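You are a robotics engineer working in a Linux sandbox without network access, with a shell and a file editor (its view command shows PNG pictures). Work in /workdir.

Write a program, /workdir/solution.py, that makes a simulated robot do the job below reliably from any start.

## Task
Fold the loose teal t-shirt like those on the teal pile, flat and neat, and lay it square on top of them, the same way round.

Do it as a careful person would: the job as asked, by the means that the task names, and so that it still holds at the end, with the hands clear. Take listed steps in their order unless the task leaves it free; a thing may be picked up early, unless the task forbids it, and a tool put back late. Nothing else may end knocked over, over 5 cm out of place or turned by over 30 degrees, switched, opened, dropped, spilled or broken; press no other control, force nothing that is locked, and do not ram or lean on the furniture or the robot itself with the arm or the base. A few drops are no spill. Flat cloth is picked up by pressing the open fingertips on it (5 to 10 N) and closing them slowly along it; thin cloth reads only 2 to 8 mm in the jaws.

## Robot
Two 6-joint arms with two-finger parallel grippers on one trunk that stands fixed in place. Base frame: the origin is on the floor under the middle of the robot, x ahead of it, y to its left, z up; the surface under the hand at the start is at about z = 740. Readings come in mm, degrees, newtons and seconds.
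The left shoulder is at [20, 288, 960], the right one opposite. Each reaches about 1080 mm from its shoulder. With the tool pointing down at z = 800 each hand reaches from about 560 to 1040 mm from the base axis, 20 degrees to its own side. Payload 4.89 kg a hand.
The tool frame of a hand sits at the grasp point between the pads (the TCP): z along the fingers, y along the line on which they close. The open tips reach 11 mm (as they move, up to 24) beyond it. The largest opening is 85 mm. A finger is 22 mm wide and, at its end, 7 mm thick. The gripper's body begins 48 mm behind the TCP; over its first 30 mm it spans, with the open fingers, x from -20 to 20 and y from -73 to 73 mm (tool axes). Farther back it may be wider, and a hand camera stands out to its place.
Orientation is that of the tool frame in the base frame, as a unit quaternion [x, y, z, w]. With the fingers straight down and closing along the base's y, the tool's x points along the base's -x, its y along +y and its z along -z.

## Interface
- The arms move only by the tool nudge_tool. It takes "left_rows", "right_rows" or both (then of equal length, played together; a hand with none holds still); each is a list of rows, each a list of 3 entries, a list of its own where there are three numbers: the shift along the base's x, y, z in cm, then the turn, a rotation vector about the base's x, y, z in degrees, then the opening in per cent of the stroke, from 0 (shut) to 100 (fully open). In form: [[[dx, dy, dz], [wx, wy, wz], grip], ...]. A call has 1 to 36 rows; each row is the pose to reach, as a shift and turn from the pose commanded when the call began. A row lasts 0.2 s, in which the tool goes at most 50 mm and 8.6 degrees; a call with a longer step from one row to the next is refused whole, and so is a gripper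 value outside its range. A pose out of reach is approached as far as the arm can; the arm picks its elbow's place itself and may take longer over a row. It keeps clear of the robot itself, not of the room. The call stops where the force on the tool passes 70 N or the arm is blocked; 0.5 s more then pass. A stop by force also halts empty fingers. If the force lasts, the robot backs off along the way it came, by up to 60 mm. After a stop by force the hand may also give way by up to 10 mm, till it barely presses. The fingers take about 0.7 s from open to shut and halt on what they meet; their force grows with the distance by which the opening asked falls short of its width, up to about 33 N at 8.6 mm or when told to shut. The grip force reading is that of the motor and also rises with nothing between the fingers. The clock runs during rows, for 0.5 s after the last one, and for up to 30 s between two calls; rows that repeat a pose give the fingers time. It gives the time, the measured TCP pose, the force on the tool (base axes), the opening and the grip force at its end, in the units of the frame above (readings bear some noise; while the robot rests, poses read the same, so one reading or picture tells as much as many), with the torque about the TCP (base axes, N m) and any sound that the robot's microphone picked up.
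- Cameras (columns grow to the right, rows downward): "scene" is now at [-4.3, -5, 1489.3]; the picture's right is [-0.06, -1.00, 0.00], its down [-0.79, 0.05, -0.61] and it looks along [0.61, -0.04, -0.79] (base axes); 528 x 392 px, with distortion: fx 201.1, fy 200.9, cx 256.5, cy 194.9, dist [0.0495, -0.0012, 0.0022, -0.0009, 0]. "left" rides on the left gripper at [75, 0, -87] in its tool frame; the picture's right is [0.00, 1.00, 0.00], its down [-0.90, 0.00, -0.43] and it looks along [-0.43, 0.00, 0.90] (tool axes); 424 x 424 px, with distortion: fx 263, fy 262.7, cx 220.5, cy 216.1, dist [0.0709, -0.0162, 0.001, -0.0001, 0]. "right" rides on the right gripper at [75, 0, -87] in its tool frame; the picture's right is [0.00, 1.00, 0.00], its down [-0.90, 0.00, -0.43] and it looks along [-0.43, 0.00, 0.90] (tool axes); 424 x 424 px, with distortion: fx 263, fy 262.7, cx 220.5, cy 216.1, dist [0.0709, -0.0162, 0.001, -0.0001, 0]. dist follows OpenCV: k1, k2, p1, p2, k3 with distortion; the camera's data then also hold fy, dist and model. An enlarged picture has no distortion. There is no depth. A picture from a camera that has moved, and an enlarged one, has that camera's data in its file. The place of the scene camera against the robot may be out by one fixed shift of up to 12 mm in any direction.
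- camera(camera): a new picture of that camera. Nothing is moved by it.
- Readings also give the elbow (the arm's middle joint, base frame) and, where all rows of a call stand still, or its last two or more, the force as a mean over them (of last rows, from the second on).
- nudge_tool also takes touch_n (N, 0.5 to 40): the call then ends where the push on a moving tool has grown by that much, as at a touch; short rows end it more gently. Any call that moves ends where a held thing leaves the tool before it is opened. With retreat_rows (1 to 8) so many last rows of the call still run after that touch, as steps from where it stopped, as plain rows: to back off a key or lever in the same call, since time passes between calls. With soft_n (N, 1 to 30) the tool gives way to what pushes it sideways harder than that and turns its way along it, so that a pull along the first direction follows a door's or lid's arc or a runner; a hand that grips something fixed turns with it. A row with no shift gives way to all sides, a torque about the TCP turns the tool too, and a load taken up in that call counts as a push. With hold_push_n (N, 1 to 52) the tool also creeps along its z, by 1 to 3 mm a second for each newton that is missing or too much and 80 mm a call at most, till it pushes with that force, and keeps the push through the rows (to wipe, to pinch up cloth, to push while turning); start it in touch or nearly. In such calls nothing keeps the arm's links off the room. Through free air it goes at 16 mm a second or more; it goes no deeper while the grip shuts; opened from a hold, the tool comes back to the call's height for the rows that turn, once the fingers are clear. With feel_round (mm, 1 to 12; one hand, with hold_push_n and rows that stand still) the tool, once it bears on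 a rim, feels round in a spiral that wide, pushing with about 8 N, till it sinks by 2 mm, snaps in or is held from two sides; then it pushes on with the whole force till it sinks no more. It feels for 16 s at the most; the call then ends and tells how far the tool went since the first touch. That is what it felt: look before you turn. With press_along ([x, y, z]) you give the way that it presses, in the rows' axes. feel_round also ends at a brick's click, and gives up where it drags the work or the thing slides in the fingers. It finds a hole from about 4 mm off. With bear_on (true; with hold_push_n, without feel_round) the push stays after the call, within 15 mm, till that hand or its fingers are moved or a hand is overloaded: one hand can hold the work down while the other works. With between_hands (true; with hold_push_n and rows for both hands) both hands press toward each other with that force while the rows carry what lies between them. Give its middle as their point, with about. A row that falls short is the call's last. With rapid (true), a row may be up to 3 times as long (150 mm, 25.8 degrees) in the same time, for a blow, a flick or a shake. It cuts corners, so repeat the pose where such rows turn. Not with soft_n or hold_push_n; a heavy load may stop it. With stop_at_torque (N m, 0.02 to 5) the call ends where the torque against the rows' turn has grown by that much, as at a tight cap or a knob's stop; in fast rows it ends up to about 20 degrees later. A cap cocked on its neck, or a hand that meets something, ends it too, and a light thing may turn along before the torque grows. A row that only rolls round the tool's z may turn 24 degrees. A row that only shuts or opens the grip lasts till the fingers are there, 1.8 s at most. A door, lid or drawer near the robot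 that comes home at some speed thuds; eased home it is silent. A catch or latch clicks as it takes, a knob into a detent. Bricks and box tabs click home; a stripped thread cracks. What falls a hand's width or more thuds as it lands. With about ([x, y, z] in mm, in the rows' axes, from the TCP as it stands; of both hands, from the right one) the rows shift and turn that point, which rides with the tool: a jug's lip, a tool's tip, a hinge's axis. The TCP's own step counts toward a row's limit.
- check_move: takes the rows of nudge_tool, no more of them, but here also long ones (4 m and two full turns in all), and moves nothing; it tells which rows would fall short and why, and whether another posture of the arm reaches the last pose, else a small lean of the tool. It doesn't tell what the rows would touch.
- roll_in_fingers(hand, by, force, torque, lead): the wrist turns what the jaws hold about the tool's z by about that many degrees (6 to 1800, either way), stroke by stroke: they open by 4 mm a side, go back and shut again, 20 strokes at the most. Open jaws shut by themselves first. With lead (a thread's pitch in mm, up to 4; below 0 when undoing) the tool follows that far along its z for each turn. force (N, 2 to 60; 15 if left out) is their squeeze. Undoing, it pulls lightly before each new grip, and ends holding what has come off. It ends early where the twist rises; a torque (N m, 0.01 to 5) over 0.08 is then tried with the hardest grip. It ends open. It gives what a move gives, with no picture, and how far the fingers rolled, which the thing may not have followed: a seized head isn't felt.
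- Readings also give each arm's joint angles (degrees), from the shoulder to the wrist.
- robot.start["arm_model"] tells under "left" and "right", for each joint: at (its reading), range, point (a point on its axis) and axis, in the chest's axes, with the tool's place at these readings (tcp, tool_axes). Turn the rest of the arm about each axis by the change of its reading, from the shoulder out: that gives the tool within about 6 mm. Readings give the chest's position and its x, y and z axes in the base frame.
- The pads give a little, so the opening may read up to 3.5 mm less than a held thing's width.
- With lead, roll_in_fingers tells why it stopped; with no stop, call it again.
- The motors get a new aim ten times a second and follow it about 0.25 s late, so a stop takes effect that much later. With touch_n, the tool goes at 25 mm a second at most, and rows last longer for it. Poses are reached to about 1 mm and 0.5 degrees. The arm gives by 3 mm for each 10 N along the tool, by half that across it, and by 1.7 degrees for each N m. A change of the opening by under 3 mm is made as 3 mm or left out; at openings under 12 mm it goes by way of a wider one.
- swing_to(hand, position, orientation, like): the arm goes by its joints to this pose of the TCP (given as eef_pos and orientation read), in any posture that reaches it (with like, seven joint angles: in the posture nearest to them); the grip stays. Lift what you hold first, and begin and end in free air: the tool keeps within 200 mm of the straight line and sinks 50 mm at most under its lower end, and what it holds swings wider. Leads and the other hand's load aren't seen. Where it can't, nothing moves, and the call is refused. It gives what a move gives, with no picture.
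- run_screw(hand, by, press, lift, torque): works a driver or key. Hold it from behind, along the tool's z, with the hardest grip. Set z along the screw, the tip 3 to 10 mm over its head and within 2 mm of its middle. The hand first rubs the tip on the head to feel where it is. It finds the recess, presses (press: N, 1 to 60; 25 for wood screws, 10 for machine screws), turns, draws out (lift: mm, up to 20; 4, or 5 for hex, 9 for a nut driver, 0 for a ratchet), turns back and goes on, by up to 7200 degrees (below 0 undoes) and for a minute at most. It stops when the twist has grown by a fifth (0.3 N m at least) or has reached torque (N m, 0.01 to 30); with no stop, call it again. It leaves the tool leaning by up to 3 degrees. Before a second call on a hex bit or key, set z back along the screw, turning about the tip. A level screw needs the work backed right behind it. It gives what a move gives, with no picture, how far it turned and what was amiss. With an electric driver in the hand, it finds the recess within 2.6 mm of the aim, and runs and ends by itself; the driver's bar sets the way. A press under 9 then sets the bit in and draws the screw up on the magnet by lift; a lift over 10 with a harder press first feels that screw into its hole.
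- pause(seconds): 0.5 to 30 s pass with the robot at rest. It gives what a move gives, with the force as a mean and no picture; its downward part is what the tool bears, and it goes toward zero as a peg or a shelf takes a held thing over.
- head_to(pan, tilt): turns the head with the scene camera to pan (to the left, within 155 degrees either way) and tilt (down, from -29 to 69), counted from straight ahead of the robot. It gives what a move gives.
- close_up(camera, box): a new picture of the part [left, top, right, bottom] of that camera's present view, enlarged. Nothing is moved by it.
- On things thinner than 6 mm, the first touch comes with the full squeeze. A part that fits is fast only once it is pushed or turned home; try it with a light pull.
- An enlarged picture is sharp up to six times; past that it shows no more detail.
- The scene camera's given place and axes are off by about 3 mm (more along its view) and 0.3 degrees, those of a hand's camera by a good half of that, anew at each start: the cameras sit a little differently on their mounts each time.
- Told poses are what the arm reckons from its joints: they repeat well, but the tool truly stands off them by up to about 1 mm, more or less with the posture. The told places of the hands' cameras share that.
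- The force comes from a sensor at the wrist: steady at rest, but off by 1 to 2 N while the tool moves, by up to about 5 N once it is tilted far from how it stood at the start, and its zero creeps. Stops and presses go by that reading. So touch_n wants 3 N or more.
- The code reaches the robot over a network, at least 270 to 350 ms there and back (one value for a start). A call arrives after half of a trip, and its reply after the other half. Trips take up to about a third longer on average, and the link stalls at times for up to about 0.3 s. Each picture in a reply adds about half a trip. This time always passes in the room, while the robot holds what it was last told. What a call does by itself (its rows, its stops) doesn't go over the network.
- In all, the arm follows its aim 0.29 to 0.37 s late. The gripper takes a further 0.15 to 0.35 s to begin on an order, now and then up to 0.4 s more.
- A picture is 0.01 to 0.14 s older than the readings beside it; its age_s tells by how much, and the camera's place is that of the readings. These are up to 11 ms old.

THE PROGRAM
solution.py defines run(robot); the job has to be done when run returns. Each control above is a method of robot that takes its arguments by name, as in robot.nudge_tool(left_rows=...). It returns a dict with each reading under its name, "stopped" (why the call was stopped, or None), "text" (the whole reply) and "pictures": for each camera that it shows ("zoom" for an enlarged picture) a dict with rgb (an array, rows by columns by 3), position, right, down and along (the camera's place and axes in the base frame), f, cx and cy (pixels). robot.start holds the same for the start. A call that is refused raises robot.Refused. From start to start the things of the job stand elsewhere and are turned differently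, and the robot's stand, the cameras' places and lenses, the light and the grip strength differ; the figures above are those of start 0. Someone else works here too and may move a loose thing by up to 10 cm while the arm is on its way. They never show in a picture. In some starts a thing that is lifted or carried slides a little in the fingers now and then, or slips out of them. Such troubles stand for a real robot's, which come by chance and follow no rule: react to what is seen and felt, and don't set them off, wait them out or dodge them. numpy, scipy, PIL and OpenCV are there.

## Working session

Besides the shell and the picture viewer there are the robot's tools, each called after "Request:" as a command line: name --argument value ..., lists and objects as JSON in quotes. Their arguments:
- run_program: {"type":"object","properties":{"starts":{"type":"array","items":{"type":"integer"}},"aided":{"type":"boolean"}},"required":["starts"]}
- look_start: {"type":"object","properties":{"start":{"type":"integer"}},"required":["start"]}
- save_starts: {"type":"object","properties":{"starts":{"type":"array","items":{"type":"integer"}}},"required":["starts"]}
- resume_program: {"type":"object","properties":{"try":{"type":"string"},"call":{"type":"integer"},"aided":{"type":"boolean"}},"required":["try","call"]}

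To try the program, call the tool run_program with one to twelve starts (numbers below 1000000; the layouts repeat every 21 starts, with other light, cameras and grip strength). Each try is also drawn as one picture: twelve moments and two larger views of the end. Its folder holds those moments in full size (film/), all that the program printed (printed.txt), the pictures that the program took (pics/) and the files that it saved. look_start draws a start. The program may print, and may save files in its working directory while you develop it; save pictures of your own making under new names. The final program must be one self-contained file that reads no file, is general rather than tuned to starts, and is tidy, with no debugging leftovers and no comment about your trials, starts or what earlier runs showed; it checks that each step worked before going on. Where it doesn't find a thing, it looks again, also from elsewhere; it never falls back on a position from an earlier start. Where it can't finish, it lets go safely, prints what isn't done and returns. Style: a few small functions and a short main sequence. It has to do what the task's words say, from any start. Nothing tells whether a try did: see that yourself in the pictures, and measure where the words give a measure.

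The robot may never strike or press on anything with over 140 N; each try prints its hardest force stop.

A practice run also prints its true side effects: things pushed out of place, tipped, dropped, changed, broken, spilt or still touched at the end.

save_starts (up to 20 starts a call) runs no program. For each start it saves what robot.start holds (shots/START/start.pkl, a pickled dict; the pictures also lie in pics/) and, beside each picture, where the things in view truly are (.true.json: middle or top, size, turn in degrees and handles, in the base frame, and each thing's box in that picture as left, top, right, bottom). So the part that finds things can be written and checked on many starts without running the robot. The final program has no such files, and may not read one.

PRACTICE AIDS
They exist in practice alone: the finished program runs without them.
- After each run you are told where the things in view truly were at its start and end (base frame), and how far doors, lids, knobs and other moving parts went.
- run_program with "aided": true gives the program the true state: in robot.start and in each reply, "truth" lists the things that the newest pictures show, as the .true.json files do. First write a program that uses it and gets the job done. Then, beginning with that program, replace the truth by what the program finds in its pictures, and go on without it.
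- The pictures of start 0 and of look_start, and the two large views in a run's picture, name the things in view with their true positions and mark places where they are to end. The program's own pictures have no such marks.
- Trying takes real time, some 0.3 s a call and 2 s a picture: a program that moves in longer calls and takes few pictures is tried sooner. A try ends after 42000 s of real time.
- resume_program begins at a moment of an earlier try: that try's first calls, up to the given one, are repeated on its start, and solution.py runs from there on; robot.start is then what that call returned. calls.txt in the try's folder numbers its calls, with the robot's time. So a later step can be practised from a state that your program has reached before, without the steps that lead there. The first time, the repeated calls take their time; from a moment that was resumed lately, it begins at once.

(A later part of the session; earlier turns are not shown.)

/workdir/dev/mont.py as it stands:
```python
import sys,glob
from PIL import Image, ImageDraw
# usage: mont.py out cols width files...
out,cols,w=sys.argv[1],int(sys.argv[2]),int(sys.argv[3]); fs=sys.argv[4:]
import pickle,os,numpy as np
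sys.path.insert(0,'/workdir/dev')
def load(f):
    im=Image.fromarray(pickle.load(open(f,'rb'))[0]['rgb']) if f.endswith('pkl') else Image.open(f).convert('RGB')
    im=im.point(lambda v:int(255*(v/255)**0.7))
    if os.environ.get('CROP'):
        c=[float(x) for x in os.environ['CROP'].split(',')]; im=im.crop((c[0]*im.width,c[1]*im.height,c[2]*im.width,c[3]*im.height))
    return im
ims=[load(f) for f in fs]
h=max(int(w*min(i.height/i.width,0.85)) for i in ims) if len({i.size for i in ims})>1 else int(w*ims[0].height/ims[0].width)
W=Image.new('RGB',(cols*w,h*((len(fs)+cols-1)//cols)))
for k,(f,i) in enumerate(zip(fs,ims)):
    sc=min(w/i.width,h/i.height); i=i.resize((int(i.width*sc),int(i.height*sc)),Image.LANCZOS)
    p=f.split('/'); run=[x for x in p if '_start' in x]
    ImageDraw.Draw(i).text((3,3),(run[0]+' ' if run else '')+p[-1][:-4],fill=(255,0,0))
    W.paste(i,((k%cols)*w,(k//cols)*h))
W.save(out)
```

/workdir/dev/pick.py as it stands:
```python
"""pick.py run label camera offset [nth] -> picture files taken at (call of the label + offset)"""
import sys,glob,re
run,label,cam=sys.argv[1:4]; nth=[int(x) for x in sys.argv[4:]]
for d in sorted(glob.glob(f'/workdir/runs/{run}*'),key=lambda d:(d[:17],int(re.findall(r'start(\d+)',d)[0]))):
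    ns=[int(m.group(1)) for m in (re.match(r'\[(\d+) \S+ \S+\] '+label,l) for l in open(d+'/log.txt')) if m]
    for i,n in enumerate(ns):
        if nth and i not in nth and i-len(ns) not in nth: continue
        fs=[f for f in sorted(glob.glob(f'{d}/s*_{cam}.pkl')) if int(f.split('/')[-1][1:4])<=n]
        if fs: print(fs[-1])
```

Request:
run_program --starts '[269,266,253,257,260,263,268,267,264,255,272,252]' --aided true

```text
start 269: the program ran to its end; ended at 223 s after 78 calls; force stops 0; side effects: none; picture: runs/013_start269/film.png
truly, at the start (base frame, mm): loose teal t-shirt middle [602.0, -390.0, 781.0], its own corners (two of the hem, then the upper outer ends) [[476.0, -324.0, 742.0], [605.0, -372.0, 741.0], [504.0, -451.0, 743.0], [547.0, -301.0, 741.0]], the middle of its top edge [739.0, -424.0, 749.0], 13% lying open; folded teal t-shirt middle [532.0, -759.0, 769.0], turned -78.0 degrees; folded teal t-shirt middle [544.0, -746.0, 749.0], turned -80.0 degrees
truly, at the end (base frame, mm): loose teal t-shirt middle [494.0, -755.0, 792.0], its own corners (two of the hem, then the upper outer ends) [[587.0, -719.0, 799.0], [610.0, -791.0, 787.0], [602.0, -791.0, 791.0], [620.0, -728.0, 791.0]], the middle of its top edge [687.0, -703.0, 785.0], 28% lying open; white piano key middle [412.0, 400.0, 746.0], turned -89.0 degrees; white piano key middle [412.0, 350.0, 746.0], turned -89.0 degrees; white piano key middle [412.0, 450.0, 746.0], turned -88.0 degrees; white piano key middle [412.0, 500.0, 746.0], turned -91.0 degrees; grey key cover middle [565.0, 300.0, 747.0], turned 0.0 degrees; white piano key middle [412.0, 550.0, 746.0], turned -91.0 degrees; folded teal t-shirt middle [524.0, -755.0, 769.0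], turned -77.0 degrees; red piano case middle [581.0, 532.0, 766.0], turned -90.0 degrees

start 266: the program ran to its end; ended at 276 s after 101 calls; force stops 0; side effects: gig tee is still touched; picture: runs/013_start266/film.png
truly, at the start (base frame, mm): loose teal t-shirt middle [716.0, -364.0, 781.0], its own corners (two of the hem, then the upper outer ends) [[588.0, -303.0, 742.0], [719.0, -346.0, 741.0], [621.0, -429.0, 743.0], [658.0, -277.0, 741.0]], the middle of its top edge [854.0, -392.0, 749.0], 13% lying open
truly, at the end (base frame, mm): loose teal t-shirt middle [726.0, -181.0, 745.0], its own corners (two of the hem, then the upper outer ends) [[905.0, 191.0, 786.0], [477.0, 136.0, 742.0], [459.0, -396.0, 742.0], [751.0, -276.0, 741.0]], the middle of its top edge [789.0, -485.0, 742.0], 81% lying open; grey key cover middle [715.0, 350.0, 747.0], turned 0.0 degrees; folded teal t-shirt middle [803.0, -697.0, 749.0], turned -106.0 degrees; folded teal t-shirt middle [787.0, -702.0, 769.0], turned -103.0 degrees; white piano key middle [562.0, 400.0, 746.0], turned -89.0 degrees; red piano case middle [731.0, 582.0, 766.0], turned -90.0 degrees
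Trouble: the pile is out of both hands' reach
FAILED SystemError('time cap')

start 253: the program ran to its end; ended at 244 s after 87 calls; force stops 0; side effects: none; picture: runs/013_start253/film.png
truly, at the start (base frame, mm): loose teal t-shirt middle [648.0, -296.0, 781.0], its own corners (two of the hem, then the upper outer ends) [[511.0, -254.0, 742.0], [648.0, -277.0, 741.0], [563.0, -374.0, 743.0], [577.0, -218.0, 741.0]], the middle of its top edge [788.0, -303.0, 749.0], 13% lying open; folded teal t-shirt middle [649.0, -605.0, 769.0], turned -99.0 degrees; folded teal t-shirt middle [665.0, -604.0, 749.0], turned -101.0 degrees
truly, at the end (base frame, mm): loose teal t-shirt middle [644.0, -605.0, 792.0], its own corners (two of the hem, then the upper outer ends) [[792.0, -558.0, 790.0], [739.0, -679.0, 796.0], [715.0, -663.0, 786.0], [746.0, -626.0, 796.0]], the middle of its top edge [821.0, -619.0, 781.0], 30% lying open; white piano key middle [512.0, 450.0, 746.0], turned -89.0 degrees; white piano key middle [512.0, 500.0, 746.0], turned -89.0 degrees; folded teal t-shirt middle [651.0, -603.0, 769.0], turned -98.0 degrees; white piano key middle [512.0, 550.0, 746.0], turned -88.0 degrees

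start 257: the program ran to its end; ended at 219 s after 77 calls; force stops 0; side effects: none; picture: runs/013_start257/film.png
truly, at the start (base frame, mm): loose teal t-shirt middle [550.0, -35.0, 781.0], its own corners (two of the hem, then the upper outer ends) [[412.0, 3.0, 742.0], [549.0, -16.0, 741.0], [467.0, -115.0, 743.0], [477.0, 41.0, 741.0]], the middle of its top edge [690.0, -37.0, 749.0], 13% lying open; folded teal t-shirt middle [581.0, -515.0, 769.0], turned -95.0 degrees; folded teal t-shirt middle [597.0, -519.0, 749.0], turned -97.0 degrees
truly, at the end (base frame, mm): loose teal t-shirt middle [553.0, -516.0, 792.0], its own corners (two of the hem, then the upper outer ends) [[686.0, -490.0, 799.0], [648.0, -572.0, 798.0], [625.0, -589.0, 794.0], [655.0, -537.0, 802.0]], the middle of its top edge [737.0, -532.0, 781.0], 28% lying open; folded teal t-shirt middle [571.0, -511.0, 769.0], turned -95.0 degrees

start 260: the program ran to its end; ended at 220 s after 77 calls; force stops 0; side effects: none; picture: runs/013_start260/film.png
truly, at the start (base frame, mm): loose teal t-shirt middle [776.0, -107.0, 781.0], its own corners (two of the hem, then the upper outer ends) [[669.0, -13.0, 742.0], [784.0, -91.0, 741.0], [667.0, -144.0, 743.0], [744.0, -7.0, 741.0]], the middle of its top edge [901.0, -171.0, 749.0], 13% lying open
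truly, at the end (base frame, mm): loose teal t-shirt middle [728.0, -509.0, 792.0], its own corners (two of the hem, then the upper outer ends) [[856.0, -430.0, 792.0], [855.0, -530.0, 795.0], [814.0, -537.0, 795.0], [825.0, -513.0, 811.0]], the middle of its top edge [903.0, -457.0, 781.0], 29% lying open; folded teal t-shirt middle [740.0, -501.0, 769.0], turned -76.0 degrees

start 263: the program ran to its end; ended at 225 s after 78 calls; force stops 0; side effects: none; picture: runs/013_start263/film.png
truly, at the start (base frame, mm): loose teal t-shirt middle [490.0, -112.0, 781.0], its own corners (two of the hem, then the upper outer ends) [[364.0, -45.0, 742.0], [494.0, -94.0, 741.0], [391.0, -172.0, 743.0], [436.0, -22.0, 741.0]], the middle of its top edge [626.0, -147.0, 749.0], 13% lying open; folded teal t-shirt middle [561.0, -574.0, 769.0], turned -79.0 degrees; folded teal t-shirt middle [574.0, -560.0, 749.0], turned -82.0 degrees
truly, at the end (base frame, mm): loose teal t-shirt middle [528.0, -578.0, 793.0], its own corners (two of the hem, then the upper outer ends) [[657.0, -545.0, 799.0], [647.0, -621.0, 796.0], [614.0, -620.0, 789.0], [558.0, -582.0, 784.0]], the middle of its top edge [707.0, -537.0, 781.0], 27% lying open; grey key cover middle [465.0, 500.0, 747.0], turned 0.0 degrees; folded teal t-shirt middle [550.0, -574.0, 769.0], turned -79.0 degrees

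start 268: the program ran to its end; ended at 275 s after 103 calls; force stops 0; side effects: none; picture: runs/013_start268/film.png
truly, at the start (base frame, mm): loose teal t-shirt middle [758.0, 23.0, 781.0], its own corners (two of the hem, then the upper outer ends) [[616.0, 38.0, 742.0], [755.0, 41.0, 741.0], [690.0, -70.0, 743.0], [675.0, 86.0, 741.0]], the middle of its top edge [897.0, 43.0, 749.0], 13% lying open; folded teal t-shirt middle [706.0, -456.0, 769.0], turned -76.0 degrees; folded teal t-shirt middle [718.0, -445.0, 749.0], turned -78.0 degrees
truly, at the end (base frame, mm): loose teal t-shirt middle [629.0, 110.0, 744.0], its own corners (two of the hem, then the upper outer ends) [[511.0, -274.0, 742.0], [817.0, -230.0, 742.0], [921.0, 304.0, 745.0], [656.0, 261.0, 747.0]], the middle of its top edge [558.0, 413.0, 742.0], 74% lying open; folded teal t-shirt middle [718.0, -445.0, 749.0], turned -78.0 degrees; folded teal t-shirt middle [706.0, -456.0, 769.0], turned -76.0 degrees; white piano key middle [562.0, 700.0, 746.0], turned -89.0 degrees; grey key cover middle [715.0, 650.0, 747.0], turned 0.0 degrees; white piano key middle [562.0, 750.0, 746.0], turned -90.0 degrees
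Trouble: the shirt would not lie flat
FAILED SystemError('time cap')

start 267: the program ran to its end; ended at 208 s after 78 calls; force stops 0; side effects: none; picture: runs/013_start267/film.png
truly, at the start (base frame, mm): loose teal t-shirt middle [583.0, -49.0, 781.0], its own corners (two of the hem, then the upper outer ends) [[443.0, -19.0, 742.0], [581.0, -31.0, 741.0], [505.0, -134.0, 743.0], [506.0, 23.0, 741.0]], the middle of its top edge [723.0, -44.0, 749.0], 13% lying open; folded teal t-shirt middle [600.0, -364.0, 769.0], turned -102.0 degrees; folded teal t-shirt middle [616.0, -361.0, 749.0], turned -105.0 degrees
truly, at the end (base frame, mm): loose teal t-shirt middle [580.0, -373.0, 792.0], its own corners (two of the hem, then the upper outer ends) [[722.0, -364.0, 793.0], [686.0, -430.0, 793.0], [651.0, -448.0, 792.0], [678.0, -420.0, 804.0]], the middle of its top edge [753.0, -409.0, 781.0], 27% lying open; folded teal t-shirt middle [602.0, -364.0, 769.0], turned -100.0 degrees

start 264: the program ran to its end; ended at 187 s after 68 calls; force stops 0; side effects: none; picture: runs/013_start264/film.png
truly, at the start (base frame, mm): loose teal t-shirt middle [567.0, -162.0, 781.0], its own corners (two of the hem, then the upper outer ends) [[446.0, -86.0, 742.0], [571.0, -145.0, 741.0], [464.0, -216.0, 743.0], [519.0, -69.0, 741.0]], the middle of its top edge [700.0, -206.0, 749.0], 13% lying open; folded teal t-shirt middle [535.0, -456.0, 769.0], turned -88.0 degrees; folded teal t-shirt middle [552.0, -450.0, 749.0], turned -91.0 degrees
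truly, at the end (base frame, mm): loose teal t-shirt middle [520.0, -459.0, 791.0], its own corners (two of the hem, then the upper outer ends) [[671.0, -394.0, 787.0], [661.0, -521.0, 790.0], [584.0, -544.0, 788.0], [608.0, -463.0, 790.0]], the middle of its top edge [696.0, -459.0, 781.0], 29% lying open; grey key cover middle [515.0, 550.0, 747.0], turned 0.0 degrees; folded teal t-shirt middle [535.0, -456.0, 769.0], turned -88.0 degrees

start 255: the program ran to its end; ended at 184 s after 67 calls; force stops 0; side effects: none; picture: runs/013_start255/film.png
truly, at the start (base frame, mm): loose teal t-shirt middle [594.0, -65.0, 781.0], its own corners (two of the hem, then the upper outer ends) [[469.0, 4.0, 742.0], [598.0, -47.0, 741.0], [495.0, -123.0, 743.0], [541.0, 26.0, 741.0]], the middle of its top edge [730.0, -101.0, 749.0], 13% lying open; folded teal t-shirt middle [609.0, -361.0, 769.0], turned -71.0 degrees; folded teal t-shirt middle [620.0, -354.0, 749.0], turned -74.0 degrees
truly, at the end (base frame, mm): loose teal t-shirt middle [588.0, -367.0, 791.0], its own corners (two of the hem, then the upper outer ends) [[711.0, -267.0, 785.0], [726.0, -372.0, 788.0], [682.0, -376.0, 789.0], [677.0, -332.0, 790.0]], the middle of its top edge [761.0, -317.0, 781.0], 28% lying open; folded teal t-shirt middle [609.0, -361.0, 769.0], turned -71.0 degrees

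start 272: the program ran to its end; ended at 192 s after 67 calls; force stops 0; side effects: none; picture: runs/013_start272/film.png
truly, at the start (base frame, mm): loose teal t-shirt middle [628.0, 133.0, 781.0], its own corners (two of the hem, then the upper outer ends) [[518.0, 224.0, 742.0], [635.0, 150.0, 741.0], [520.0, 93.0, 743.0], [593.0, 232.0, 741.0]], the middle of its top edge [755.0, 72.0, 749.0], 13% lying open; folded teal t-shirt middle [582.0, -285.0, 769.0], turned -85.0 degrees; folded teal t-shirt middle [597.0, -275.0, 749.0], turned -87.0 degrees
truly, at the end (base frame, mm): loose teal t-shirt middle [566.0, -284.0, 793.0], its own corners (two of the hem, then the upper outer ends) [[698.0, -233.0, 788.0], [670.0, -339.0, 788.0], [676.0, -340.0, 790.0], [629.0, -271.0, 784.0]], the middle of its top edge [748.0, -246.0, 781.0], 29% lying open; folded teal t-shirt middle [582.0, -285.0, 769.0], turned -85.0 degrees

start 252: the program ran to its end; ended at 181 s after 68 calls; force stops 0; side effects: none; picture: runs/013_start252/film.png
truly, at the start (base frame, mm): loose teal t-shirt middle [519.0, -47.0, 781.0], its own corners (two of the hem, then the upper outer ends) [[406.0, 40.0, 742.0], [526.0, -30.0, 741.0], [412.0, -90.0, 743.0], [481.0, 50.0, 741.0]], the middle of its top edge [648.0, -103.0, 749.0], 13% lying open; folded teal t-shirt middle [542.0, -496.0, 769.0], turned -72.0 degrees; folded teal t-shirt middle [553.0, -489.0, 749.0], turned -75.0 degrees
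truly, at the end (base frame, mm): loose teal t-shirt middle [524.0, -504.0, 790.0], its own corners (two of the hem, then the upper outer ends) [[645.0, -421.0, 789.0], [630.0, -529.0, 796.0], [632.0, -540.0, 792.0], [630.0, -490.0, 800.0]], the middle of its top edge [700.0, -440.0, 781.0], 29% lying open; folded teal t-shirt middle [542.0, -496.0, 769.0], turned -72.0 degrees; grey key cover middle [465.0, 600.0, 747.0], turned 0.0 degrees
```

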